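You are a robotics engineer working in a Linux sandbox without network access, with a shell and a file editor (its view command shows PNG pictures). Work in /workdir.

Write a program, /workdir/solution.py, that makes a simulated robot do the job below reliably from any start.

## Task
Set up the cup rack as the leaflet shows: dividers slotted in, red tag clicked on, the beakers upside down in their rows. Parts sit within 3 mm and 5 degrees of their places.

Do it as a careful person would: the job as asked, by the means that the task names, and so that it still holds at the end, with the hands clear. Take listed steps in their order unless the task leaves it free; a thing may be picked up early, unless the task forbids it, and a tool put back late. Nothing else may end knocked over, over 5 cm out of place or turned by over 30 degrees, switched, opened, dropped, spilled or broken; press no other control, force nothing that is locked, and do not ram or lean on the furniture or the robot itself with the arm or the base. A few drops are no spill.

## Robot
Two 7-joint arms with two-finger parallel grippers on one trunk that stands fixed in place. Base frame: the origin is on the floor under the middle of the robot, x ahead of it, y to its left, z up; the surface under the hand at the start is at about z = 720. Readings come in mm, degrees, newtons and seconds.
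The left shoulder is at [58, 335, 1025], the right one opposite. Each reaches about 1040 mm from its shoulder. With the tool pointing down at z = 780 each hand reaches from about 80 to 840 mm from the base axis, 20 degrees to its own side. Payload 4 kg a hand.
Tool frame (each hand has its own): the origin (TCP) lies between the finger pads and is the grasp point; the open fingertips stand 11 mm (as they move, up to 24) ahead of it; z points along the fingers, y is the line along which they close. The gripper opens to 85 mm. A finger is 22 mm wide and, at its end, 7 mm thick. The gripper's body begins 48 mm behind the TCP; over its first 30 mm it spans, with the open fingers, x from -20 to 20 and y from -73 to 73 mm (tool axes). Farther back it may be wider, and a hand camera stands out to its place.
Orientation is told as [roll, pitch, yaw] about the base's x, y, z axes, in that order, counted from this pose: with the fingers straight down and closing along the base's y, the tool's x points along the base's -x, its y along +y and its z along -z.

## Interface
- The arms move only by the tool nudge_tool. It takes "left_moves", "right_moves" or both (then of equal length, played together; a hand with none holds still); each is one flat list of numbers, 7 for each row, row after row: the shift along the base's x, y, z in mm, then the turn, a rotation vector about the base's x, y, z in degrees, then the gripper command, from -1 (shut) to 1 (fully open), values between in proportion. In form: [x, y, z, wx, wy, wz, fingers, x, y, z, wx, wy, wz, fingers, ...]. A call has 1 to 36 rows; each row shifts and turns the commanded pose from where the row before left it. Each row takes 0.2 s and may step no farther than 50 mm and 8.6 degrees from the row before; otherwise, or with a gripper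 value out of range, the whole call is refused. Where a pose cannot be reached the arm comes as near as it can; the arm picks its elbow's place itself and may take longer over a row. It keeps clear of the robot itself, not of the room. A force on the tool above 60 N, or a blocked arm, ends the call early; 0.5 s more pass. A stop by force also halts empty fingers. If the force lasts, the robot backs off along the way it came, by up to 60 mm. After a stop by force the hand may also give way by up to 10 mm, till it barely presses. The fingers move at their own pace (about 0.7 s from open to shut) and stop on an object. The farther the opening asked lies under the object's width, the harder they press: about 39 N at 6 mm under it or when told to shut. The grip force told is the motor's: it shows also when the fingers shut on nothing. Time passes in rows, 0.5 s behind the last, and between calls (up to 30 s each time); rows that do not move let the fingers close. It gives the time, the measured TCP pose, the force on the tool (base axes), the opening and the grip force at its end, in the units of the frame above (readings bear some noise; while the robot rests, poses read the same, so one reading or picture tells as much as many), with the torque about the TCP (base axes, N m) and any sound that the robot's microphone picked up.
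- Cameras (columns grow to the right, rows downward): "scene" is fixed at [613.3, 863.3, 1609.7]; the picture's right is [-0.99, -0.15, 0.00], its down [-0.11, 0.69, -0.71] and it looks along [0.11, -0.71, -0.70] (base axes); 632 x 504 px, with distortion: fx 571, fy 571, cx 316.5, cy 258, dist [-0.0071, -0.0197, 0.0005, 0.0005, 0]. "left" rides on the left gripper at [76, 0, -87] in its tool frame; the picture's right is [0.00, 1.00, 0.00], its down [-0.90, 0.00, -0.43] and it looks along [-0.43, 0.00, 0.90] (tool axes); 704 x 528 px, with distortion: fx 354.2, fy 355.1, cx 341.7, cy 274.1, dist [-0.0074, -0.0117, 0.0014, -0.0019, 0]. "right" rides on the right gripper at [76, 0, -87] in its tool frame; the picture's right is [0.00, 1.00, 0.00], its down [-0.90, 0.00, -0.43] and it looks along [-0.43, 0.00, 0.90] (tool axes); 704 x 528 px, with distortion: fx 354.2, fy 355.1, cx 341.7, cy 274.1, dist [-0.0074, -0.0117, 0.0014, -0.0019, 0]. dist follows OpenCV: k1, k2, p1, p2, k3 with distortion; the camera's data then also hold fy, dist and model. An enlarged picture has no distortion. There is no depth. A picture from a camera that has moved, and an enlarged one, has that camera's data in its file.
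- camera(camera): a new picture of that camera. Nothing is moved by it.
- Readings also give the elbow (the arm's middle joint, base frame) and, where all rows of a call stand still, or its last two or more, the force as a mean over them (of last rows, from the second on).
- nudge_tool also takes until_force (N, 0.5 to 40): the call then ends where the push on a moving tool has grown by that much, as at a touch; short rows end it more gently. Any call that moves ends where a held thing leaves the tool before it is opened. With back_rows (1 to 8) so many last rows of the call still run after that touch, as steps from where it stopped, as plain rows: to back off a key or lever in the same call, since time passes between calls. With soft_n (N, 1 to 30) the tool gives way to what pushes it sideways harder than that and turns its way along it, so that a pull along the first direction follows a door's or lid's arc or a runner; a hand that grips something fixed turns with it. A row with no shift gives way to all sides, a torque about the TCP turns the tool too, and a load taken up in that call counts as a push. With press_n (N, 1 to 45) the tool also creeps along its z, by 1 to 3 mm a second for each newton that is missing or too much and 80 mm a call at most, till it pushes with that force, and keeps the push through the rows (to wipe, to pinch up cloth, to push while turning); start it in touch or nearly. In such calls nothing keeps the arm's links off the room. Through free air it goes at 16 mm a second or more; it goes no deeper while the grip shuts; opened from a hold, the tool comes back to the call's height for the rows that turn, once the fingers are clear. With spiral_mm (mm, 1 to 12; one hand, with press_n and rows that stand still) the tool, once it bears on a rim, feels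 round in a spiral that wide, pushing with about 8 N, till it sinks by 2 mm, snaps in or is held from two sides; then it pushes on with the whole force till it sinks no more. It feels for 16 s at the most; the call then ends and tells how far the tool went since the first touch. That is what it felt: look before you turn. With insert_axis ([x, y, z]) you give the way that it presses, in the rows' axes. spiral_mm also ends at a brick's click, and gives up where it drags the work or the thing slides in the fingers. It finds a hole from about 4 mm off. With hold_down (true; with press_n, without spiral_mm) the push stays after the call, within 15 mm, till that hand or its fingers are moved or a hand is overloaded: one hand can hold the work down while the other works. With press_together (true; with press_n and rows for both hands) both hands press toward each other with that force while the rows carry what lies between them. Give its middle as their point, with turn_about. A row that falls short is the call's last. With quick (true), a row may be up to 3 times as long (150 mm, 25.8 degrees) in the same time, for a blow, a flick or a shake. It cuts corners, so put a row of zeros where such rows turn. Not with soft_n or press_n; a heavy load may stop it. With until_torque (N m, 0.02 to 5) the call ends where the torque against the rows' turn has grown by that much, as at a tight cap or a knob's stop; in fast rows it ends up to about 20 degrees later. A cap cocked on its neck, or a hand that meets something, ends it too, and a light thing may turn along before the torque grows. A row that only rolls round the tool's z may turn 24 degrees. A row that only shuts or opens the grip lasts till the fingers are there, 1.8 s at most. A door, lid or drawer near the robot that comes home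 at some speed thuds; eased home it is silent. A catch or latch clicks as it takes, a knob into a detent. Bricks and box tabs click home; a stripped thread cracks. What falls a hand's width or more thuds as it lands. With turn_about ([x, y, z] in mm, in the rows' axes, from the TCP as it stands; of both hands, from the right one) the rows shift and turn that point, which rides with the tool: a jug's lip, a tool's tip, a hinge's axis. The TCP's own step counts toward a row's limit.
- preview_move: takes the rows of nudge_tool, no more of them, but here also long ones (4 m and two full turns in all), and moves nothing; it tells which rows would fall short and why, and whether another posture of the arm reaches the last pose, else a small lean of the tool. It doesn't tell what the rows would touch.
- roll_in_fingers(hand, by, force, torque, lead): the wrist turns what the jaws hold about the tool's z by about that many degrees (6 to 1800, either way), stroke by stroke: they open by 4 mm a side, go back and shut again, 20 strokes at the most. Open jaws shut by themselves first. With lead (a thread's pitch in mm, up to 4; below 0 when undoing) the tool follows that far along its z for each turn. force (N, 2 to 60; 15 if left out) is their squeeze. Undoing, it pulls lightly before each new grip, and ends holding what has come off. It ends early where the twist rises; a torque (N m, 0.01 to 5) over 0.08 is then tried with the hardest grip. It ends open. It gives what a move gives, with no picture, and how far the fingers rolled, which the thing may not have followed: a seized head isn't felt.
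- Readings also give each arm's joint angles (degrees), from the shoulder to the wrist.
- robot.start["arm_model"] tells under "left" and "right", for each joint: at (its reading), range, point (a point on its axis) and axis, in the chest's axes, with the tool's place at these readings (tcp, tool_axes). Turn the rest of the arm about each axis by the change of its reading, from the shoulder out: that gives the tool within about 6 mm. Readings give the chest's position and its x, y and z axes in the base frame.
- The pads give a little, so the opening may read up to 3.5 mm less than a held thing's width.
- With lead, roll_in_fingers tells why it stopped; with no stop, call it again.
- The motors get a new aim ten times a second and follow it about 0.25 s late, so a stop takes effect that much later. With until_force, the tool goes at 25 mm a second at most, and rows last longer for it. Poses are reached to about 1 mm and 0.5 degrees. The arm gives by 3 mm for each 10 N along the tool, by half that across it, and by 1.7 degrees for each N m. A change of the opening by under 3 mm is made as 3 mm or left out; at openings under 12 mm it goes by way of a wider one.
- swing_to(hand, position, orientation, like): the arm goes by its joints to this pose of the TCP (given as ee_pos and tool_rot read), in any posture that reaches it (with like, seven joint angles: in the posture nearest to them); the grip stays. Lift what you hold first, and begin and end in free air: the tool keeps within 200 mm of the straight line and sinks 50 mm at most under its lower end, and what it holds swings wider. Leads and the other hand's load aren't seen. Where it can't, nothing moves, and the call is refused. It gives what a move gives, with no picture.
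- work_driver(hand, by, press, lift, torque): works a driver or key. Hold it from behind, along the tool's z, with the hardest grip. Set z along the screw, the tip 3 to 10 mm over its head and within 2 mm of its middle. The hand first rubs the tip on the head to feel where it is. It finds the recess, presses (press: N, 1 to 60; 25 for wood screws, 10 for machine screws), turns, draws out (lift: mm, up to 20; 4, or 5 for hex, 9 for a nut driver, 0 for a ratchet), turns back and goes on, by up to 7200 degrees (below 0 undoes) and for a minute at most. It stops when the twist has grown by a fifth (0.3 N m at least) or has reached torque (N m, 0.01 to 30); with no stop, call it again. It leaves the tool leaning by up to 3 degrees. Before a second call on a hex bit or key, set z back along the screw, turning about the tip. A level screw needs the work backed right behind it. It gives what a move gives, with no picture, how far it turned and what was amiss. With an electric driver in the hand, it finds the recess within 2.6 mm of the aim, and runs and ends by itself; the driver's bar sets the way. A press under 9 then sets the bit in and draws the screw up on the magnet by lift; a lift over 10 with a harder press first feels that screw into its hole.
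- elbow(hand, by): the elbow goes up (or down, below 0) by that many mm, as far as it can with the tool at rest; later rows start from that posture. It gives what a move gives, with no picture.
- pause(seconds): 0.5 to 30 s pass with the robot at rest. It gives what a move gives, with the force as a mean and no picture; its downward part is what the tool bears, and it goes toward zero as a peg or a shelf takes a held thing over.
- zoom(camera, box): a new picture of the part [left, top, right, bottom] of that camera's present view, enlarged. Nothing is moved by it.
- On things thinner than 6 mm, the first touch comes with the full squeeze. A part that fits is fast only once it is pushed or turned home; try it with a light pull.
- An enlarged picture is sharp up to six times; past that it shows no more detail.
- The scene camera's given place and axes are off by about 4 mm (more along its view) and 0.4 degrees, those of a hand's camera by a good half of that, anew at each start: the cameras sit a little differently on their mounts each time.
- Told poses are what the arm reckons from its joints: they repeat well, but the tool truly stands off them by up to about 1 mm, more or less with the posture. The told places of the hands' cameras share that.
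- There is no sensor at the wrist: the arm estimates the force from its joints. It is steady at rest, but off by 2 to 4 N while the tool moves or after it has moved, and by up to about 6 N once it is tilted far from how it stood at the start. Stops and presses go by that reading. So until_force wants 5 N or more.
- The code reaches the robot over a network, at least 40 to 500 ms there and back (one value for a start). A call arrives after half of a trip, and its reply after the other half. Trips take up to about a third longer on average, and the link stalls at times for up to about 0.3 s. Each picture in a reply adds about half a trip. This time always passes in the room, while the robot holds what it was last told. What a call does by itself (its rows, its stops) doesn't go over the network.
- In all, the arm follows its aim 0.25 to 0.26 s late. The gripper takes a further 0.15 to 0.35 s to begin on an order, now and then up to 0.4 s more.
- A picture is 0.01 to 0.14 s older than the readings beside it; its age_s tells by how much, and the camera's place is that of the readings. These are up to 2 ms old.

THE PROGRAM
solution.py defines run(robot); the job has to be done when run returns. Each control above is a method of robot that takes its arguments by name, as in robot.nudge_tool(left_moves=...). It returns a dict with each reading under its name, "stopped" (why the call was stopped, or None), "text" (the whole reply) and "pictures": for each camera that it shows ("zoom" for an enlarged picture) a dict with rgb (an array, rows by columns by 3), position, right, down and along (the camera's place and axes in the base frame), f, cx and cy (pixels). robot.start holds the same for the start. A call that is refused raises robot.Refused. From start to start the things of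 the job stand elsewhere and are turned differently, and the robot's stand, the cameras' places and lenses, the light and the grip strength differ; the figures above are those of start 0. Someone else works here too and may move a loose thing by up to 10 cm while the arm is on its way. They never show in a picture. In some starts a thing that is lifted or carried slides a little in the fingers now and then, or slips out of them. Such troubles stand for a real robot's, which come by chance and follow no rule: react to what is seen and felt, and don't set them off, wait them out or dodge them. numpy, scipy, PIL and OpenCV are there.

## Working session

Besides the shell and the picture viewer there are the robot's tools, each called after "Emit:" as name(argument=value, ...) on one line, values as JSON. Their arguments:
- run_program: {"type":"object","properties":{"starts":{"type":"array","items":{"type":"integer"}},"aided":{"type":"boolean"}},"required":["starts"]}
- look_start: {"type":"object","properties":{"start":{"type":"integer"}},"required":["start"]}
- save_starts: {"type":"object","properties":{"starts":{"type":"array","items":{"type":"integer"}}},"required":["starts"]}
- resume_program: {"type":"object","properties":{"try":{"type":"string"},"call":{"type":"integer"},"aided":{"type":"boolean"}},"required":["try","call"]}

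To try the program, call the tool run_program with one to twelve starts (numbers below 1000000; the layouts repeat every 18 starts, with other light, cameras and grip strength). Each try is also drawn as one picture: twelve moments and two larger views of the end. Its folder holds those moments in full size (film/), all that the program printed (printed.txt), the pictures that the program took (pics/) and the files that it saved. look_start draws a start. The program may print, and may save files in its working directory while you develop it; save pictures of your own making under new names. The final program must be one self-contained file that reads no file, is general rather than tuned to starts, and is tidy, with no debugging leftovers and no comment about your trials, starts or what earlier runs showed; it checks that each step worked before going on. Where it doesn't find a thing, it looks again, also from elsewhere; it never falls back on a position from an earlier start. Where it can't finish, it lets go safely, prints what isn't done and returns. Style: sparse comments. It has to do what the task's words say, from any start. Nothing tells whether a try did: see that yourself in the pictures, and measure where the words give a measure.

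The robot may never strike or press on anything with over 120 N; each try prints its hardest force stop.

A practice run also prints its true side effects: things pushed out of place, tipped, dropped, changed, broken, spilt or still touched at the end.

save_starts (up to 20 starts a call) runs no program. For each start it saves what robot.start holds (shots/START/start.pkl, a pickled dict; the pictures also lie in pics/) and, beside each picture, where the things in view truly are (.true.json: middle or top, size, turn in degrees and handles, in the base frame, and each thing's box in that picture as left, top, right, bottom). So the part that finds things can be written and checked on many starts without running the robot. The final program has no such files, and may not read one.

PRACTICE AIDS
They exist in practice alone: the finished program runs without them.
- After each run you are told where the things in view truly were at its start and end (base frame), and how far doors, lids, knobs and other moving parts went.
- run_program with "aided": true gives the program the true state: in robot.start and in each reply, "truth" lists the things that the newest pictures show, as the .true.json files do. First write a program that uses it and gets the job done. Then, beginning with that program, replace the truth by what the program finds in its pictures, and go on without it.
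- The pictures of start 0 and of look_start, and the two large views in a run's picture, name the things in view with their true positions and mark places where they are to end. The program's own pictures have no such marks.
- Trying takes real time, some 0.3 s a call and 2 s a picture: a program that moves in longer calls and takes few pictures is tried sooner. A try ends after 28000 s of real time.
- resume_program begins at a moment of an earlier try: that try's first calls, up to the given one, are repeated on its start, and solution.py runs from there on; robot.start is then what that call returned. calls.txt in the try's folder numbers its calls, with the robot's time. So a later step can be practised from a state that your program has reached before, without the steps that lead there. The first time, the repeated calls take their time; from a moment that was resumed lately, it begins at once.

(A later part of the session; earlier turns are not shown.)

```bash
cd /workdir && wc -l dev/src/*.py dev/*.py && cat dev/src/a_geom.py dev/src/b_model.py
```

```text
   122 dev/src/a_geom.py
   219 dev/src/b_model.py
   158 dev/src/c_view.py
   221 dev/src/d_find.py
   185 dev/src/e_plan.py
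   151 dev/src/f_body.py
   167 dev/src/g_survey.py
   104 dev/src/h_grasp.py
   285 dev/src/i_job.py
    17 dev/acc.py
    52 dev/base.py
    11 dev/build.py
    24 dev/e1.py
    38 dev/e2.py
    17 dev/e3.py
    27 dev/e4.py
     3 dev/ed.py
    51 dev/lib.py
    13 dev/mont.py
    24 dev/mv.py
    16 dev/rect.py
    21 dev/rep.py
    41 dev/sim.py
     4 dev/t1.py
    28 dev/t_ik.py
    19 dev/t_pad.py
    39 dev/x_all.py
    38 dev/x_dbg.py
    11 dev/x_div.py
    13 dev/x_survey.py
    27 dev/x_tag.py
    26 dev/x_tag2.py
  2172 total
"""Sets up the cup rack as its leaflet shows: dividers, red tag, then the beakers row by row.

Poses are 4x4 matrices in the base frame; lengths are in mm and angles in degrees.
"""
import functools
import itertools
from dataclasses import dataclass, replace

import cv2
import numpy as np
from scipy import ndimage
from scipy.spatial import ConvexHull
from scipy.spatial.transform import Rotation

TABLE = 720.0
SIDES = ("left", "right")
X, Y, Z = np.eye(3)
np.set_printoptions(suppress=True, precision=1, linewidth=250)  #DBG
def log(*a): print(*a, flush=True, file=open('log.txt', 'a'))  #DBG
def keep(body, view): view.n = body.calls; return view  #DBG
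def sounds(reply): return " ".join(l for l in reply["text"].splitlines() if "sound" in l.lower() or "heard" in l.lower())  #DBG
def show(p): return f"{p[:3, 3].round(2).tolist()} ypr {Rotation.from_matrix(p[:3, :3]).as_euler('ZYX', degrees=True).round(2).tolist()}"  #DBG


# ---------------------------------------------------------------- geometry

def frame(place=(0, 0, 0), turn=(0, 0, 0)):
    pose = np.eye(4)
    pose[:3, :3] = cv2.Rodrigues(np.radians(np.asarray(turn, float)))[0]
    pose[:3, 3] = place
    return pose


def apply(pose, points):
    return np.asarray(points, float) @ pose[:3, :3].T + pose[:3, 3]


def local(pose, points):
    return (np.asarray(points, float) - pose[:3, 3]) @ pose[:3, :3]


def inverse(pose):
    return np.linalg.inv(pose)


def raised(pose, height):
    return frame(height * Z) @ pose


def placed_at(pose, place):
    return frame(np.asarray(place) - pose[:3, 3]) @ pose


def unit(v):
    return v / np.maximum(np.linalg.norm(v, axis=-1, keepdims=True), 1e-9)


def heading(v):
    return np.degrees(np.arctan2(v[1], v[0]))


def step_between(a, b):
    """Shift and rotation vector, in the base axes, that lead from pose a to pose b."""
    turn = Rotation.from_matrix(b[..., :3, :3] @ np.swapaxes(a[..., :3, :3], -1, -2))
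    return b[..., :3, 3] - a[..., :3, 3], turn.as_rotvec(degrees=True)


def apart(a, b):
    return tuple(np.linalg.norm(v) for v in step_between(a, b))


def grid(*ranges):
    return np.stack(np.meshgrid(*ranges, indexing="ij"), -1).reshape(-1, len(ranges))


@dataclass(eq=False)
class Solid:
    """A box, or with a taper the cone inside it."""
    pose: np.ndarray
    half: np.ndarray
    taper: float = 0.0

    def distance(self, points):
        p = local(self.pose, points)
        if self.taper:
            radius = self.half[0] - self.taper * np.clip(p[..., 2] + self.half[2], 0, 2 * self.half[2])
            d = np.stack([np.hypot(p[..., 0], p[..., 1]) - radius, abs(p[..., 2]) - self.half[2]], -1)
        else:
            d = abs(p) - self.half
        return np.linalg.norm(np.maximum(d, 0), axis=-1) + np.minimum(d.max(-1), 0)

    def hides(self, eye, points, margin=0.0):
        start, end = local(self.pose, eye), local(self.pose, points)
        half, way = self.half + margin, end - start + 1e-9
        a, b = (-half - start) / way, (half - start) / way
        enter, leave = np.minimum(a, b).max(-1), np.maximum(a, b).min(-1)
        return (enter < leave) & (enter < 0.995) & (leave > 0)

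    def skin(self, spacing):
        p = grid(*[np.linspace(-h, h, int(np.ceil(2 * h / spacing)) + 1) for h in self.half])
        p = p[(abs(p) > self.half - 1e-6).any(1)]
        if self.taper:
            radius = self.half[0] - self.taper * (p[:, 2:] + self.half[2])
            p[:, :2] *= np.minimum(1, radius / np.maximum(np.hypot(p[:, :1], p[:, 1:2]), 1e-6))
        return apply(self.pose, p)


def block(pose, xs, ys, zs):
    ends = np.array([xs, ys, zs], float)
    return Solid(pose @ frame(ends.mean(1)), abs(ends[:, 1] - ends[:, 0]) / 2)


def clearance(points, solids):
    return np.min([s.distance(points) for s in solids], axis=0)


def hidden(eye, points, solids, margin=0.0):
    mask = np.zeros(len(points), bool)
    for s in solids:
        mask |= s.hides(eye, points, margin)
    return mask


# ---------------------------------------------------------------- the things

# The rack's frame lies under its middle: x along the rows, y from the tag's side to the back.
RACK_HALF, RACK_WALL, RACK_FLOOR, RACK_RIM = np.array([142.5, 108.0]), 6.0, 8.0, 54.0
MESH = (RACK_HALF - RACK_WALL) / [12, 9]
PITCH = 69.0
TONGUE = np.array([100.0, -117.0])
LEDGE, LEDGE_TOP, TONGUE_TOP = np.array([100.0, -116.5]), 34.0, 49.0
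TRAY_HALF, TRAY_FLOOR, TRAY_RIM = np.array([150.0, 115.0]), 6.0, 17.0
RING = (15.5, 18.7)
ROWS = ("brown", "green", "white")
DIVIDERS = ("long", "short")
# A part's frame lies in its middle, with z up as it sits in the rack.
HALF = {"long": (135.5, 1.5, 21), "short": (101, 1.5, 21), "tag": (15, 6, 15), **dict.fromkeys(ROWS, (28, 28, 37))}
TAPER = 0.085


@dataclass(eq=False)
class Part:
    kind: str
    pose: np.ndarray

    @property
    def half(self):
        return np.array(HALF[self.kind], float)

    @property
    def place(self):
        return self.pose[:3, 3]

    def solid(self, pose=None):
        return Solid(self.pose if pose is None else pose, self.half, TAPER if self.kind in ROWS else 0.0)


@dataclass(eq=False)
class Seat:
    """Where a part belongs, in the rack's frame."""
    name: str
    kind: str
    pose: np.ndarray
    filled: bool = False


def seats():
    level = RACK_FLOOR + 21
    for name, row in (("back", 0.5), ("front", -0.5)):
        yield Seat(f"{name} long divider", "long", frame((0, row * PITCH, level)))
    for name, column in (("right", 1), ("middle", 0), ("left", -1)):
        yield Seat(f"{name} short divider", "short", frame((column * PITCH, 0, level), 90 * Z))
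    yield Seat("red tag", "tag", frame((*TONGUE, LEDGE_TOP + 15)))
    for row, colour in enumerate(ROWS):
        for column in range(4):
            place = ((column - 1.5) * PITCH, (1 - row) * PITCH, RACK_FLOOR + 37)
            yield Seat(f"{colour} beaker {column + 1}", colour, frame(place))


def rim_solids(pose, half, wall, height):
    (a, b), (c, d) = half, half - wall
    spans = [((-a, a), (k * d, k * b)) for k in (-1, 1)] + [((k * c, k * a), (-b, b)) for k in (-1, 1)]
    return [block(pose, xs, ys, (0, height)) for xs, ys in spans]


def rack_solids(pose):
    return rim_solids(pose, RACK_HALF, RACK_WALL, RACK_RIM) + [
        block(pose, *(LEDGE[:, None] + [[-18, 18], [-8.5, 8.5]]), (LEDGE_TOP - 4, LEDGE_TOP)),
        block(pose, *(TONGUE[:, None] + [[-11, 11], [-2, 2]]), (LEDGE_TOP, TONGUE_TOP)),
        block(pose, (-RACK_HALF[0], RACK_HALF[0]), (-RACK_HALF[1], RACK_HALF[1]), (0, RACK_FLOOR))]


def tray_solids(pose):
    return rim_solids(pose, TRAY_HALF + 1, 10.0, TRAY_RIM) + [Solid(raised(pose, 3), np.r_[TRAY_HALF, 3])]


# ---------------------------------------------------------------- the robot's shape and kinematics

CAMERA = np.array([76.0, 0.0, -87.0])
CAMERA_LEAN = 25.5
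WRIST = 309.5
FULL_OPENING = 85.0
TOOL_DOWN = np.diag([-1.0, 1.0, -1.0])


def tool_pose(place, towards, tilt):
    """The tool with its camera on the side `towards` and its fingers leaning that way by `tilt`."""
    return frame(place, towards * Z) @ frame(turn=-tilt * Y) @ frame(turn=180 * X)


def fingertip(opening):
    return float(np.interp(opening, [25, 40, 55, 70, 85], [24.5, 23, 20.5, 16.5, 11]))


def jaw_solids(pose, opening):
    w, tip = opening / 2, fingertip(opening)
    solids = [block(pose, (-20, 20), (-40, 40), (-92, -48))]
    for k in (-1, 1):
        solids += [block(pose, (-11, 11), (k * w, k * (w + 7)), (tip - 38, tip)),
                   block(pose, (-11, 11), (k * (w + 7), k * (w + 13)), (tip - 40, tip - 6)),
                   block(pose, (-15, 15), (k * w, k * (w + 32)), (tip - 60, tip - 42)),
                   block(pose, (-19, 19), (k * w / 2, k * (64 + w / 4)), (-92, tip - 60))]
    return solids


def hand_solids(pose, opening):
    return jaw_solids(pose, opening) + [
        block(pose, (-38, 38), (-38, 38), (-200, -92)), block(pose, (-55, -28), (-18, 18), (-123, -82)),
        block(pose, (64, 102), (-20, 20), (-118, -82)), block(pose, (38, 83), (-50, 50), (-178, -130))]


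HAND_BEADS = np.array([[0, 0, 0, 26], [0, 40, -55, 36], [0, -40, -55, 36], [0, 0, -120, 52], [82, 0, -100, 27],
                       [58, 25, -155, 33], [58, -25, -155, 33], [0, 0, -185, 42], [0, 0, -245, 44]], float)
UPPER_ARM, FOREARM = np.array([0.35, 0.6, 0.8, 1.0]), np.array([0.25, 0.5, 0.75, 1.0])
BEAD_RADII = np.r_[np.full(4, 50.0), np.full(4, 47.0), HAND_BEADS[:, 3]]
TRUNK = [block(np.eye(4), (-150, 90), (-70, 70), (0, 1700)), block(np.eye(4), (-150, 150), (-450, 450), (0, 760))]


class Arm:
    """One arm's kinematics, for many postures at once, and its latest readings."""

    def __init__(self, side, start):
        model, chest = start["arm_model"][side], np.array(start["chest position"], float)
        self.side = side
        self.zero, self.limits = np.array(model["at"], float), np.array(model["range"], float)
        self.pivots, self.axes = np.array(model["point"]) + chest, unit(np.array(model["axis"], float))
        self.tool = frame(np.array(model["tcp"]) + chest)
        self.tool[:3, :3] = Rotation.from_matrix(np.array(model["tool_axes"]).T).as_matrix()
        self.shoulder = self.pivots[1]
        self.lens, self.camera_error, self.camera_errors = None, np.zeros(3), []
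        self.hanging = 0.0
        self.read(start)
        self.aim, self.opening = self.pose, self.width

    def read(self, reply):
        if f"{self.side}_ee_pos" in reply:
            self.pose = frame(reply[f"{self.side}_ee_pos"])
            self.pose[:3, :3] = Rotation.from_euler("xyz", reply[f"{self.side}_tool_rot"], degrees=True).as_matrix() @ TOOL_DOWN
            self.joints = np.array(reply[f"{self.side}_joint angles"], float)
            self.width = reply[f"{self.side}_gripper_width"]
            self.force = np.array(reply[f"{self.side}_ft_force"], float)

    def chain(self, joints):
        """Tool poses, joint points and joint axes for rows of joint angles."""
        angle = np.radians(joints - self.zero)[..., None, None]
        turn, shift = np.tile(np.eye(3), (len(joints), 1, 1)), np.zeros((len(joints), 3))
        points, axes = [], []
        for i, (pivot, axis) in enumerate(zip(self.pivots, self.axes)):
            points.append(turn @ pivot + shift)
            axes.append(turn @ axis)
            cross = np.cross(np.eye(3), axis)
            turn = turn @ (np.eye(3) + np.sin(angle[:, i]) * cross + (1 - np.cos(angle[:, i])) * cross @ cross)
            shift = points[-1] - turn @ pivot
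        pose = np.tile(np.eye(4), (len(joints), 1, 1))
        pose[:, :3, :3], pose[:, :3, 3] = turn @ self.tool[:3, :3], turn @ self.tool[:3, 3] + shift
        return pose, np.stack(points, 1), np.stack(axes, 1)

    def solve(self, joints, goals, rounds):
        """Least joint motion towards the goals, as the arm itself moves; gives the joints and what is left."""
        for _ in range(rounds):
            pose, points, axes = self.chain(joints)
            shift, turn = step_between(pose, goals)
            miss = np.c_[shift, 300 * np.radians(turn)]
            jacobian = np.concatenate([np.cross(axes, pose[:, None, :3, 3] - points), 300 * axes], 2)
            normal = jacobian.transpose(0, 2, 1) @ jacobian + 100 * np.eye(6)
            move = np.degrees(jacobian @ np.linalg.solve(normal, miss[..., None]))[..., 0]
            joints = joints + move / np.maximum(1, abs(move).max(1, keepdims=True) / 20)
        return joints, np.linalg.norm(miss, axis=1)

    def trace(self, joints, paths):
        """Joint angles along straight runs between the poses of each path, and whether it stays in reach."""
        track, reached = [joints], np.ones(len(joints), bool)
        for k in range(paths.shape[1] - 1):
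            shift, turn = step_between(paths[:, k], paths[:, k + 1])
            count = int(max(np.linalg.norm(shift, axis=1).max() / 35, np.linalg.norm(turn, axis=1).max() / 10)) + 1
            for t in np.arange(1, count + 1) / count:
                goals = paths[:, k].copy()
                goals[:, :3, 3] += t * shift
                goals[:, :3, :3] = Rotation.from_rotvec(t * turn, degrees=True).as_matrix() @ goals[:, :3, :3]
                joints, miss = self.solve(joints, goals, 3)
                reached &= miss < 3
                track.append(joints)
        return np.stack(track, 1), reached

    def postures(self, goals):
        """Several postures for each goal: (goals, postures, joints) and which of them reach it."""
        seeds = np.array([[0, 40, swivel, 70, roll, bend, 0] for swivel in (-60, -25, 0, 25, 60)
                          for roll, bend in ((0, 45), (90, 45), (-90, 45), (0, -30))], float)
        joints, goals = np.tile(seeds, (len(goals), 1)), np.repeat(goals, len(seeds), 0)
        _, points, _ = self.chain(joints)
        wanted = goals[:, :3, 3] - WRIST * goals[:, :3, 2] - self.shoulder
        joints[:, 0] = (heading(wanted.T) - heading((points[:, 5] - self.shoulder).T)) * self.axes[0, 2]
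        joints, miss = self.solve(joints, goals, 25)
        return ((joints + 180) % 360 - 180).reshape(-1, len(seeds), 7), miss.reshape(-1, len(seeds)) < 1

    def slack(self, joints):
        """Degrees to the nearest end of a joint's range."""
        return np.minimum(joints - self.limits[:, 0], self.limits[:, 1] - joints).min(-1)

    def beads(self, joints):
        """Middles of the balls that stand for the arm, for rows of joint angles."""
        pose, points, _ = self.chain(np.atleast_2d(joints))
        shoulder, elbow, wrist = (points[:, None, i] for i in (1, 3, 5))
        hand = HAND_BEADS[:, :3] @ pose[:, :3, :3].transpose(0, 2, 1) + pose[:, None, :3, 3]
        return np.concatenate([shoulder + (elbow - shoulder) * UPPER_ARM[:, None],
                               elbow + (wrist - elbow) * FOREARM[:, None], hand], 1)

    @property
    def now(self):
        return self.beads(self.joints)

    def solids(self):
        links = [Solid(frame(p), np.full(3, 0.9 * r)) for p, r in zip(self.now[0], BEAD_RADII)]
        return hand_solids(self.pose, self.width) + links[:8] + links[-2:]


def bead_gaps(a, b):
    """Gaps between each ball of one track and the nearest ball of another."""
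    d = np.linalg.norm(a[:, :, None] - b.reshape(-1, 3), axis=-1) - np.tile(BEAD_RADII, len(b))
    return d.min(-1) - BEAD_RADII
```

```bash
cd /workdir && cat dev/src/c_view.py dev/src/d_find.py
```

```text
# ---------------------------------------------------------------- pictures

class View:
    """A picture with its camera."""

    def __init__(self, picture, shift=0.0, screens=()):
        self.rgb = np.asarray(picture["rgb"], np.float32)[..., :3]
        self.eye = np.asarray(picture["position"], float) + shift
        u, _, v = np.linalg.svd(np.array([picture[k] for k in ("right", "down", "along")], float).T)
        self.axes = u @ v
        self.focal = np.array([picture["f"], picture.get("fy", picture["f"])], float)
        self.middle = np.array([picture["cx"], picture["cy"]], float)
        self.dist = np.array(picture.get("dist", np.zeros(5)), float)
        self.size = np.array(self.rgb.shape[1::-1])
        self.screens = list(screens)
        self.layers = {}

    def shift(self, by):
        self.eye, self.axes = apply(by, self.eye), by[:3, :3] @ self.axes

    def project(self, points):
        c = (np.asarray(points, float) - self.eye) @ self.axes
        x, y = np.moveaxis(np.clip(c[..., :2] / np.maximum(c[..., 2:], 1.0), -1.6, 1.6), -1, 0)
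        k1, k2, p1, p2 = self.dist[:4]
        r = x * x + y * y
        g = 1 + k1 * r + k2 * r * r
        bent = [x * g + 2 * p1 * x * y + p2 * (r + 2 * x * x), y * g + p1 * (r + 2 * y * y) + 2 * p2 * x * y]
        return np.stack(bent, -1) * self.focal + self.middle

    def rays(self, pixels):
        xy = ((np.asarray(pixels, float) - self.middle) / self.focal).reshape(-1, 1, 2)
        xy = cv2.undistortPoints(xy, np.eye(3), self.dist).reshape(-1, 2)
        return np.c_[xy, np.ones(len(xy))] @ self.axes.T

    def on_level(self, pixels, z):
        rays = self.rays(pixels)
        return self.eye + rays * (z - self.eye[2]) / np.minimum(rays[:, 2:], -0.05)

    def scale(self, points):
        """Pixels per mm at these points."""
        return self.focal[0] / np.maximum((np.asarray(points) - self.eye) @ self.axes[:, 2], 1.0)

    def shows(self, points, screens=(), margin=1.0):
        uv = self.project(points)
        inside = ((uv > 3) & (uv < self.size - 4)).all(-1)
        return inside & ~hidden(self.eye, points, self.screens + list(screens), margin)

    def layer(self, name):
        if name not in self.layers:
            r, g, b = np.moveaxis(cv2.GaussianBlur(self.rgb, (0, 0), 0.7), -1, 0)
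            self.layers[name] = LAYERS[name](r, g, b).astype(np.float32)
        return self.layers[name]

    def read(self, name, pixels):
        uv = np.moveaxis(np.asarray(pixels), -1, 0)
        return ndimage.map_coordinates(self.layer(name), uv[::-1], order=1, mode="nearest")

    def flat(self, name, pose, half, step):
        """The layer as it lies in the pose's xy plane: index 0 runs along its x, index 1 along its y."""
        xs, ys = (np.arange(-h, h + step / 2, step) for h in half)
        points = apply(pose, grid(xs, ys, [0.0])).reshape(len(xs), len(ys), 3)
        uv = self.project(points).astype(np.float32)
        return cv2.remap(self.layer(name), uv[..., 0], uv[..., 1], cv2.INTER_LINEAR), points


LAYERS = {
    "light": lambda r, g, b: (r + g + b) / 3,
    "r": lambda r, g, b: r,
    "b": lambda r, g, b: b,
    "log": lambda r, g, b: 60 * np.log((r + g + b) / 3 + 12),
    "blue": lambda r, g, b: b - r,
    "red": lambda r, g, b: 200 * (r - g) / (r + g + 30),
    "brown ring": lambda r, g, b: g,
    "green ring": lambda r, g, b: r,
    "white ring": lambda r, g, b: 255 * (r - b) / (r + 10),
    "is blue": lambda r, g, b: (b - r > 0.22 * (b + r) + 8) & (b > 1.15 * g),
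    "is red": lambda r, g, b: (r - g > 0.13 * (r + g) + 12) & (g - b < 0.21 * (r - b)),
    "is green": lambda r, g, b: (g > 1.2 * r + 5) & (g > 1.15 * b + 5),
}


@dataclass
class Edges:
    """Points of a model with the direction of the edge there and the side where the layer falls off."""
    points: np.ndarray
    along: np.ndarray
    out: np.ndarray
    layer: str
    contrast: float
    weight: float = 1.0

    def only(self, mask):
        return Edges(self.points[mask], self.along[mask], self.out[mask], self.layer, self.contrast, self.weight)


def edge_lines(lines, spacing, layer, contrast, weight=1.0):
    rows = []
    for a, b, out in lines:
        a, b = np.array(a, float), np.array(b, float)
        n = max(1, round(np.linalg.norm(b - a) / spacing))
        rows += [(a + (b - a) * (i + 0.5) / n, unit(b - a), out) for i in range(n)]
    return Edges(*np.array(rows, float).reshape(-1, 3, 3).transpose(1, 0, 2), layer, contrast, weight)


def snap(view, edges, pose, reach):
    """Image normals of the edges, how far along them the picture's edges lie, and which were found."""
    points = apply(pose, edges.points)
    uv = view.project(points)
    tangent = unit(view.project(points + 0.1 * edges.along @ pose[:3, :3].T) - uv)
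    normal = tangent[:, ::-1] * [1, -1]
    normal *= np.sign(((view.project(points + 0.1 * edges.out @ pose[:3, :3].T) - uv) * normal).sum(1))[:, None]
    limit = np.maximum(reach * view.scale(points), 2.0)
    ticks = np.arange(-np.ceil(limit.max()) - 1, np.ceil(limit.max()) + 1.1, 0.5)
    line = uv[:, None] + ticks[:, None] * normal[:, None]
    profile = np.mean([view.read(edges.layer, line + k * tangent[:, None]) for k in (-1.5, 0, 1.5)], axis=0)
    fall = -ndimage.gaussian_filter1d(profile, 1.6, axis=1, order=1, mode="nearest") * 2
    near = np.abs(ticks) / limit[:, None]
    best = np.argmax(np.where(near <= 1, fall * (1 - 0.4 * near ** 2), -np.inf), axis=1)
    best = np.clip(best, 1, len(ticks) - 2)
    before, peak, after = (fall[np.arange(len(best)), best + k] for k in (-1, 0, 1))
    offset = ticks[best] + 0.5 * np.clip((after - before) / (2 * (2 * peak - before - after) + 1e-6), -1, 1)
    return normal, offset, (peak > edges.contrast) & (peak >= np.maximum(before, after) * 0.97)


def fit(sight, pose, freedom, reaches):
    """Moves a model onto the edges in one or more views.

    sight(pose) lists (view, edges); freedom is the expected error along and about the pose's own axes.
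    Gives the new pose and the share of the edge points that bear it out.
    """
    start, prior, share = pose, 1 / np.maximum(np.array(freedom, float), 1e-3), 0.0
    for reach in reaches:
        rows, misses, spreads, weights, total = [], [], [], [], 0
        for view, edges in sight(pose):
            if not len(edges.points):
                continue
            normal, offset, found = snap(view, edges, pose, reach)
            points = apply(pose, edges.points)
            uv = view.project(points)
            moved = [view.project(apply(pose @ frame(*np.split(0.01 * e, 2)), edges.points)) for e in np.eye(6)]
            rows.append(np.stack([((m - uv) * normal).sum(1) * 100 for m in moved], 1)[found])
            misses.append(offset[found])
            spreads.append(np.maximum(0.3 * reach * view.scale(points), 0.7)[found])
            weights.append(np.full(found.sum(), edges.weight))
            total += len(points)
        if not sum(map(len, misses)):
            return pose, 0.0
        rows, misses, spreads, weights = map(np.concatenate, (rows, misses, spreads, weights))
        drift = np.concatenate(step_between(np.eye(4), inverse(start) @ pose))
        move = np.zeros(6)
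        for widen in (3, 2, 1, 1, 1):
            w = weights / spreads ** 2 / (1 + ((misses - rows @ move) / (widen * spreads)) ** 2) ** 2
            move = np.linalg.solve(rows.T * w @ rows + np.diag(prior ** 2), rows.T * w @ misses - prior ** 2 * drift)
        pose = pose @ frame(move[:3], move[3:])
        share = (abs(misses - rows @ move) < 2 * spreads).sum() / total
    return pose, share


# ---------------------------------------------------------------- finding things

def rectangle(middle, half, z, sign=1):
    (x, y), (a, b) = middle, half
    return ([((x - a, y + k * b, z), (x + a, y + k * b, z), sign * k * Y) for k in (-1, 1)] +
            [((x + k * a, y - b, z), (x + k * a, y + b, z), sign * k * X) for k in (-1, 1)])


def mesh_lines():
    for i, j, k in itertools.product(range(-11, 12), range(-8, 9), (-1, 1)):
        x, y = MESH * [i, j]
        if (i + j) % 2:
            yield (x + 1.5 * k, y, RACK_FLOOR), (x + 1.5 * k, y + MESH[1], RACK_FLOOR), k * X
        else:
            yield (x, y + 1.5 * k, RACK_FLOOR), (x + MESH[0], y + 1.5 * k, RACK_FLOOR), k * Y


RIM_EDGES = edge_lines(rectangle((0, 0), RACK_HALF, RACK_RIM) +
                       rectangle((0, 0), RACK_HALF - RACK_WALL, RACK_RIM, -1), 4, "log", 1.0)
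MESH_EDGES = edge_lines(mesh_lines(), 12, "log", 2.0, 0.3)
LEDGE_EDGES = edge_lines(rectangle(LEDGE, (18, 8.5), LEDGE_TOP) + rectangle(TONGUE, (9.5, 2), TONGUE_TOP), 2, "log", 1.0)


def camera_error(view, tool, width):
    """How far the hand's camera sits from its told place, in the tool's axes, by the grey sides of the pads."""
    lines = []
    for k in (-1, 1):
        inner, outer = k * (width / 2 + 1.4), k * (width / 2 + 6.7)
        lines += [((11, inner, -22), (11, inner, 4), -k * Y), ((11, outer, -22), (11, outer, -2), k * Y),
                  ((11, inner + k, -26.3), (11, outer - k, -26.3), -Z)]
    edges = edge_lines(lines, 1, "log", 1.5)
    seen, share = fit(lambda _: [(view, edges)], tool, (4, 4, 4, 0, 0, 0), (6, 4, 2, 1, 0.6))
    return -local(tool, seen[:3, 3]) if share > 0.5 else None


def contrast(view, edges, poses):
    """How well the edges stand out at each of the poses."""
    width = max(1.0, 1.5 / view.scale(poses[0][:3, 3]))
    inner, outer = (np.array([view.project(apply(p, edges.points + k * width * edges.out)) for p in poses]) for k in (-1, 1))
    fall = view.read(edges.layer, inner) - view.read(edges.layer, outer)
    return np.tanh(fall / (8 * edges.contrast)).mean(1)


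def blobs(view, layer, z):
    """Area in mm2 and outline on the level z of each patch of a colour, the largest first."""
    outlines, _ = cv2.findContours(view.layer(layer).astype(np.uint8), cv2.RETR_EXTERNAL, cv2.CHAIN_APPROX_NONE)
    found = [view.on_level(c[:, 0], z) for c in outlines if cv2.contourArea(c) > 12]
    return sorted(((cv2.contourArea(p[:, :2].astype(np.float32)), p) for p in found), key=lambda b: -b[0])


def fit_rack(view, pose, screens=(), freedom=(5, 5, 3, 0.3, 0.3, 2), reaches=(4, 2.5, 1.5, 1)):
    def sight(at):
        solids = rack_solids(at)[:-1] + list(screens)
        return [(view, e.only(view.shows(apply(at, e.points + 0.6 * Z), solids, 0))) for e in (RIM_EDGES, MESH_EDGES, LEDGE_EDGES)]
    return fit(sight, pose, freedom, reaches)


def find_rack(view):
    """The rack by the mesh of its floor, then by its rim; None where it is not in the view."""
    below = view.on_level([view.middle], TABLE + RACK_FLOOR)[0]
    image, _ = view.flat("log", frame(below), (300, 300), 1.5)
    spectrum = abs(np.fft.fft2((image - image.mean()) * np.outer(*map(np.hanning, image.shape)), (1024, 1024)))
    yaws = np.arange(0, 90, 0.25)

    def strength(angles):
        ring = np.array([np.cos(np.radians(angles)), np.sin(np.radians(angles))]) * 1024 * 1.5 / MESH.mean()
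        return np.max([ndimage.map_coordinates(spectrum, ring * k % 1024, order=1) for k in np.arange(0.97, 1.03, 0.004)], 0)

    yaw = yaws[np.argmax(strength(yaws) * strength(yaws + 90))]
    image, points = view.flat("log", frame(below, yaw * Z), (360, 360), 1.5)
    wave = np.exp(2j * np.pi * np.arange(len(image)) * 1.5 / MESH.mean())
    image = image - ndimage.gaussian_filter(image, 4)
    mesh = np.minimum(*[abs(ndimage.gaussian_filter(image * w, 5)) for w in (wave[:, None], wave[None])])
    tries = []
    for quarter, size in enumerate((RACK_HALF, RACK_HALF[::-1])):
        cover = ndimage.uniform_filter(np.sqrt(mesh), ((size - RACK_WALL) * 2 / 1.5).astype(int), mode="constant")
        middle = points[np.unravel_index(cover.argmax(), cover.shape)] - RACK_FLOOR * Z
        guess = frame(middle, (yaw + 90 * quarter) * Z)
        if guess[:2, 1] @ middle[:2] < 0:
            guess = guess @ frame(turn=180 * Z)
        poses = [guess @ frame(d) for d in grid(np.arange(-30, 31, 2), np.arange(-30, 31, 2), [0])]
        rim = RIM_EDGES.only(view.shows(apply(guess, RIM_EDGES.points)))
        if len(rim.points) > 200:
            tries.append(fit_rack(view, poses[np.argmax(contrast(view, rim, poses))]))
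    pose, share = max(tries, key=lambda t: t[1], default=(None, 0))
    return pose if share > 0.6 else None


def corners(kind):
    half = np.array(HALF[kind], float)
    signs = grid((-1, 1), (-1, 1), (-1, 1))
    if kind in DIVIDERS:
        return np.vstack([signs * (half - 3 * axis) for axis in (X, Z)])
    rounding = np.where(signs[:, 2:] > 0, 0.9, 0.4)
    return np.vstack([signs * (half - rounding * (1 - axis)) for axis in (X, Y, Z)])


def outline(view, kind, pose):
    """The edges that bound a divider or the tag in this view."""
    points = corners(kind)
    hull = points[ConvexHull(view.project(apply(pose, points))).vertices]
    eye, lines = local(pose, view.eye), []
    for a, b in zip(hull, np.roll(hull, -1, 0)):
        out = unit(np.cross(b - a, a - eye))
        if np.linalg.norm(b - a) > 2.5:
            lines.append((a + 0.6 * unit(b - a), b - 0.6 * unit(b - a), out * np.sign(out @ a)))
    if kind == "tag":
        return edge_lines(lines, 1.0, "red", 2.5)
    ends, sides = ([line for line in lines if (np.linalg.norm(line[1] - line[0]) > 50) == long] for long in (False, True))
    a, b = edge_lines(ends, 0.7, "blue", 3.0), edge_lines(sides, 4.0, "blue", 3.0)
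    return Edges(np.r_[a.points, b.points], np.r_[a.along, b.along], np.r_[a.out, b.out], "blue", 3.0)


def ring_edges(colour):
    angle = np.radians(np.arange(0, 360, 7.5))
    out = np.c_[np.cos(angle), np.sin(angle), 0 * angle]
    return Edges(np.r_[out * RING[0], out * RING[1]] + 37 * Z, np.tile(np.cross(Z, out), (2, 1)), np.r_[-out, out], f"{colour} ring", 1.2)


def fit_part(views, part, freedom, reaches, screens=()):
    def sight(pose):
        seen = [(v, ring_edges(part.kind) if part.kind in ROWS else outline(v, part.kind, pose)) for v in views]
        return [(v, e.only(v.shows(apply(pose, e.points), screens))) for v, e in seen]
    return fit(sight, part.pose, freedom, reaches)


def find_dividers(view, z):
    """Dividers that stand on edge, by their bright top at the level z."""
    below = frame(view.on_level([view.middle], z)[0])
    light, points = view.flat("b", below, (330, 330), 1.0)
    blue = cv2.morphologyEx(view.flat("blue", below, (330, 330), 1.0)[0], cv2.MORPH_TOPHAT, np.ones((41, 41))) > 22
    ridge = cv2.morphologyEx(light, cv2.MORPH_TOPHAT, cv2.getStructuringElement(cv2.MORPH_ELLIPSE, (9, 9)))
    spots = points[blue & (ridge > 0.12 * light) & (ridge > 10)][:, :2]
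    angle = np.radians(np.arange(0, 180, 0.5))
    normals, found = np.c_[np.cos(angle), np.sin(angle)], []
    for _ in range(10):
        if len(spots) < 150:
            break
        across = (spots - below[:2, 3]) @ normals.T
        votes = np.array([np.convolve(np.bincount((a + 500).astype(int), minlength=1000), [1, 1, 1], "same") for a in across.T])
        k, offset = np.unravel_index(votes.argmax(), votes.shape)
        near = abs(across[:, k] + 499.5 - offset)
        line, spots = spots[near < 2.5], spots[near > 5]
        way = np.linalg.svd(line - line.mean(0), full_matrices=False)[2][0]
        along = np.sort((line - line.mean(0)) @ way)
        run = max(np.split(along, np.flatnonzero(np.diff(along) > 15) + 1), key=len)
        for kind in DIVIDERS:
            part = Part(kind, frame((*line.mean(0) + way * (run[0] + run[-1]) / 2, z - 21), heading(way) * Z))
            beyond = apply(part.pose, grid((-part.half[0] - 12, part.half[0] + 12), [0], [21]))
            if abs(np.ptp(run) - 2 * part.half[0] + 3) < 12 and view.shows(beyond).all():
                found.append(part)
    return found


def beaker_colour(view, top):
    angle = np.radians(np.arange(0, 360, 15))
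    u, v = np.clip(view.project(top + 12 * np.c_[np.cos(angle), np.sin(angle), 0 * angle]), 0, view.size - 1).astype(int).T
    r, g, b = np.median(view.rgb[v, u], axis=0)
    if g > 1.12 * r and g > 1.1 * b:
        return "green"
    if r > 1.25 * g and g > b:
        return "brown"
    return "white" if min(r, g, b) > max(70, 0.68 * max(r, g, b)) else None


def find_beakers(view, z):
    """Beakers that stand upside down, by the bare ring of their foot at the level z."""
    below, found = frame(view.on_level([view.middle], z)[0]), []
    for colour in ROWS:
        image, points = view.flat(f"{colour} ring", below, (260, 260), 1.0)

        def around(radius, angle):
            shift = np.float32([[1, 0, radius * np.cos(angle)], [0, 1, radius * np.sin(angle)]])
            return cv2.warpAffine(image, shift, image.shape[::-1])

        steps = [around(17.1, a) - np.maximum(around(13.5, a), around(20.6, a)) for a in np.radians(np.arange(0, 360, 22.5))]
        score = np.sort(steps, axis=0)[4]
        for top in points[(score == ndimage.maximum_filter(score, 25)) & (score > 2.5)]:
            if beaker_colour(view, top) == colour:
                part = Part(colour, frame(top - 37 * Z))
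                part.pose, share = fit_part([view], part, (3, 3, 3, 0, 0, 0), (2, 1.5, 1))
                if share > 0.6:
                    found.append(part)
    return found


def find_tags(view):
    """Places of red patches that are about as large as the tag."""
    patches = [b for b in blobs(view, "is red", TABLE + 10) if 300 < b[0] < 3000]
    return [(p.min(0) + p.max(0)) / 2 for _, p in sorted(patches, key=lambda b: abs(np.log(b[0] / 1100)))]



def find_flat_tag(view, near, level):
    """The tag that lies on the level near a place, with its mouth still unknown."""
    patches = [p for area, p in blobs(view, "is red", level + 6) if 600 < area < 2000]
    if not patches:
        return None
    patch = min(patches, key=lambda p: np.linalg.norm(p.mean(0) - near))
    middle, _, yaw = cv2.minAreaRect(patch[:, :2].astype(np.float32))
    part = Part("tag", frame((*middle, level + 6), yaw * Z) @ frame(turn=90 * X))
    part.pose, share = fit_part([view], part, (3, 0.05, 3, 0, 5, 0), (3, 2, 2))
    log("  flat tag", show(part.pose), share)  #DBG
    return part if share > 0.6 else None


def mouth_signs(view, faces, screens):
    """How much speaks for each of the tag's four turns: the seam on its top and the dark of its mouth."""
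    seams, shades = [], []
    for pose in faces:
        eye = local(pose, view.eye)
        top = apply(pose, grid(np.arange(-11, 11.1, 0.25), [6 * np.sign(eye[1])], np.arange(-1, 7.05, 0.1)))
        profile = view.read("light", view.project(top)).reshape(-1, 81).mean(0)
        seams.append(abs(ndimage.gaussian_filter1d(profile, 1.5) - ndimage.gaussian_filter1d(profile, 6))[28:53].max())
        slot, lips = (apply(pose, grid(np.arange(-8, 9), np.sign(eye[1]) * np.array(ys), [-15.1])) for ys in ([0.5, 1.5], [3.6, 4.2]))
        visible = unit(eye + 15 * Z)[2] < -0.2 and view.shows(slot, screens, 0).mean() > 0.7
        slot, lips = (np.median(view.read("r", view.project(p))) for p in (slot, lips))
        shades.append(max(0.0, 0.8 - slot / lips) * visible)
    log("  seams", np.array(seams), "shades", np.array(shades))  #DBG
    return np.log(np.array(seams) + 0.1) + 6 * np.array(shades)
```

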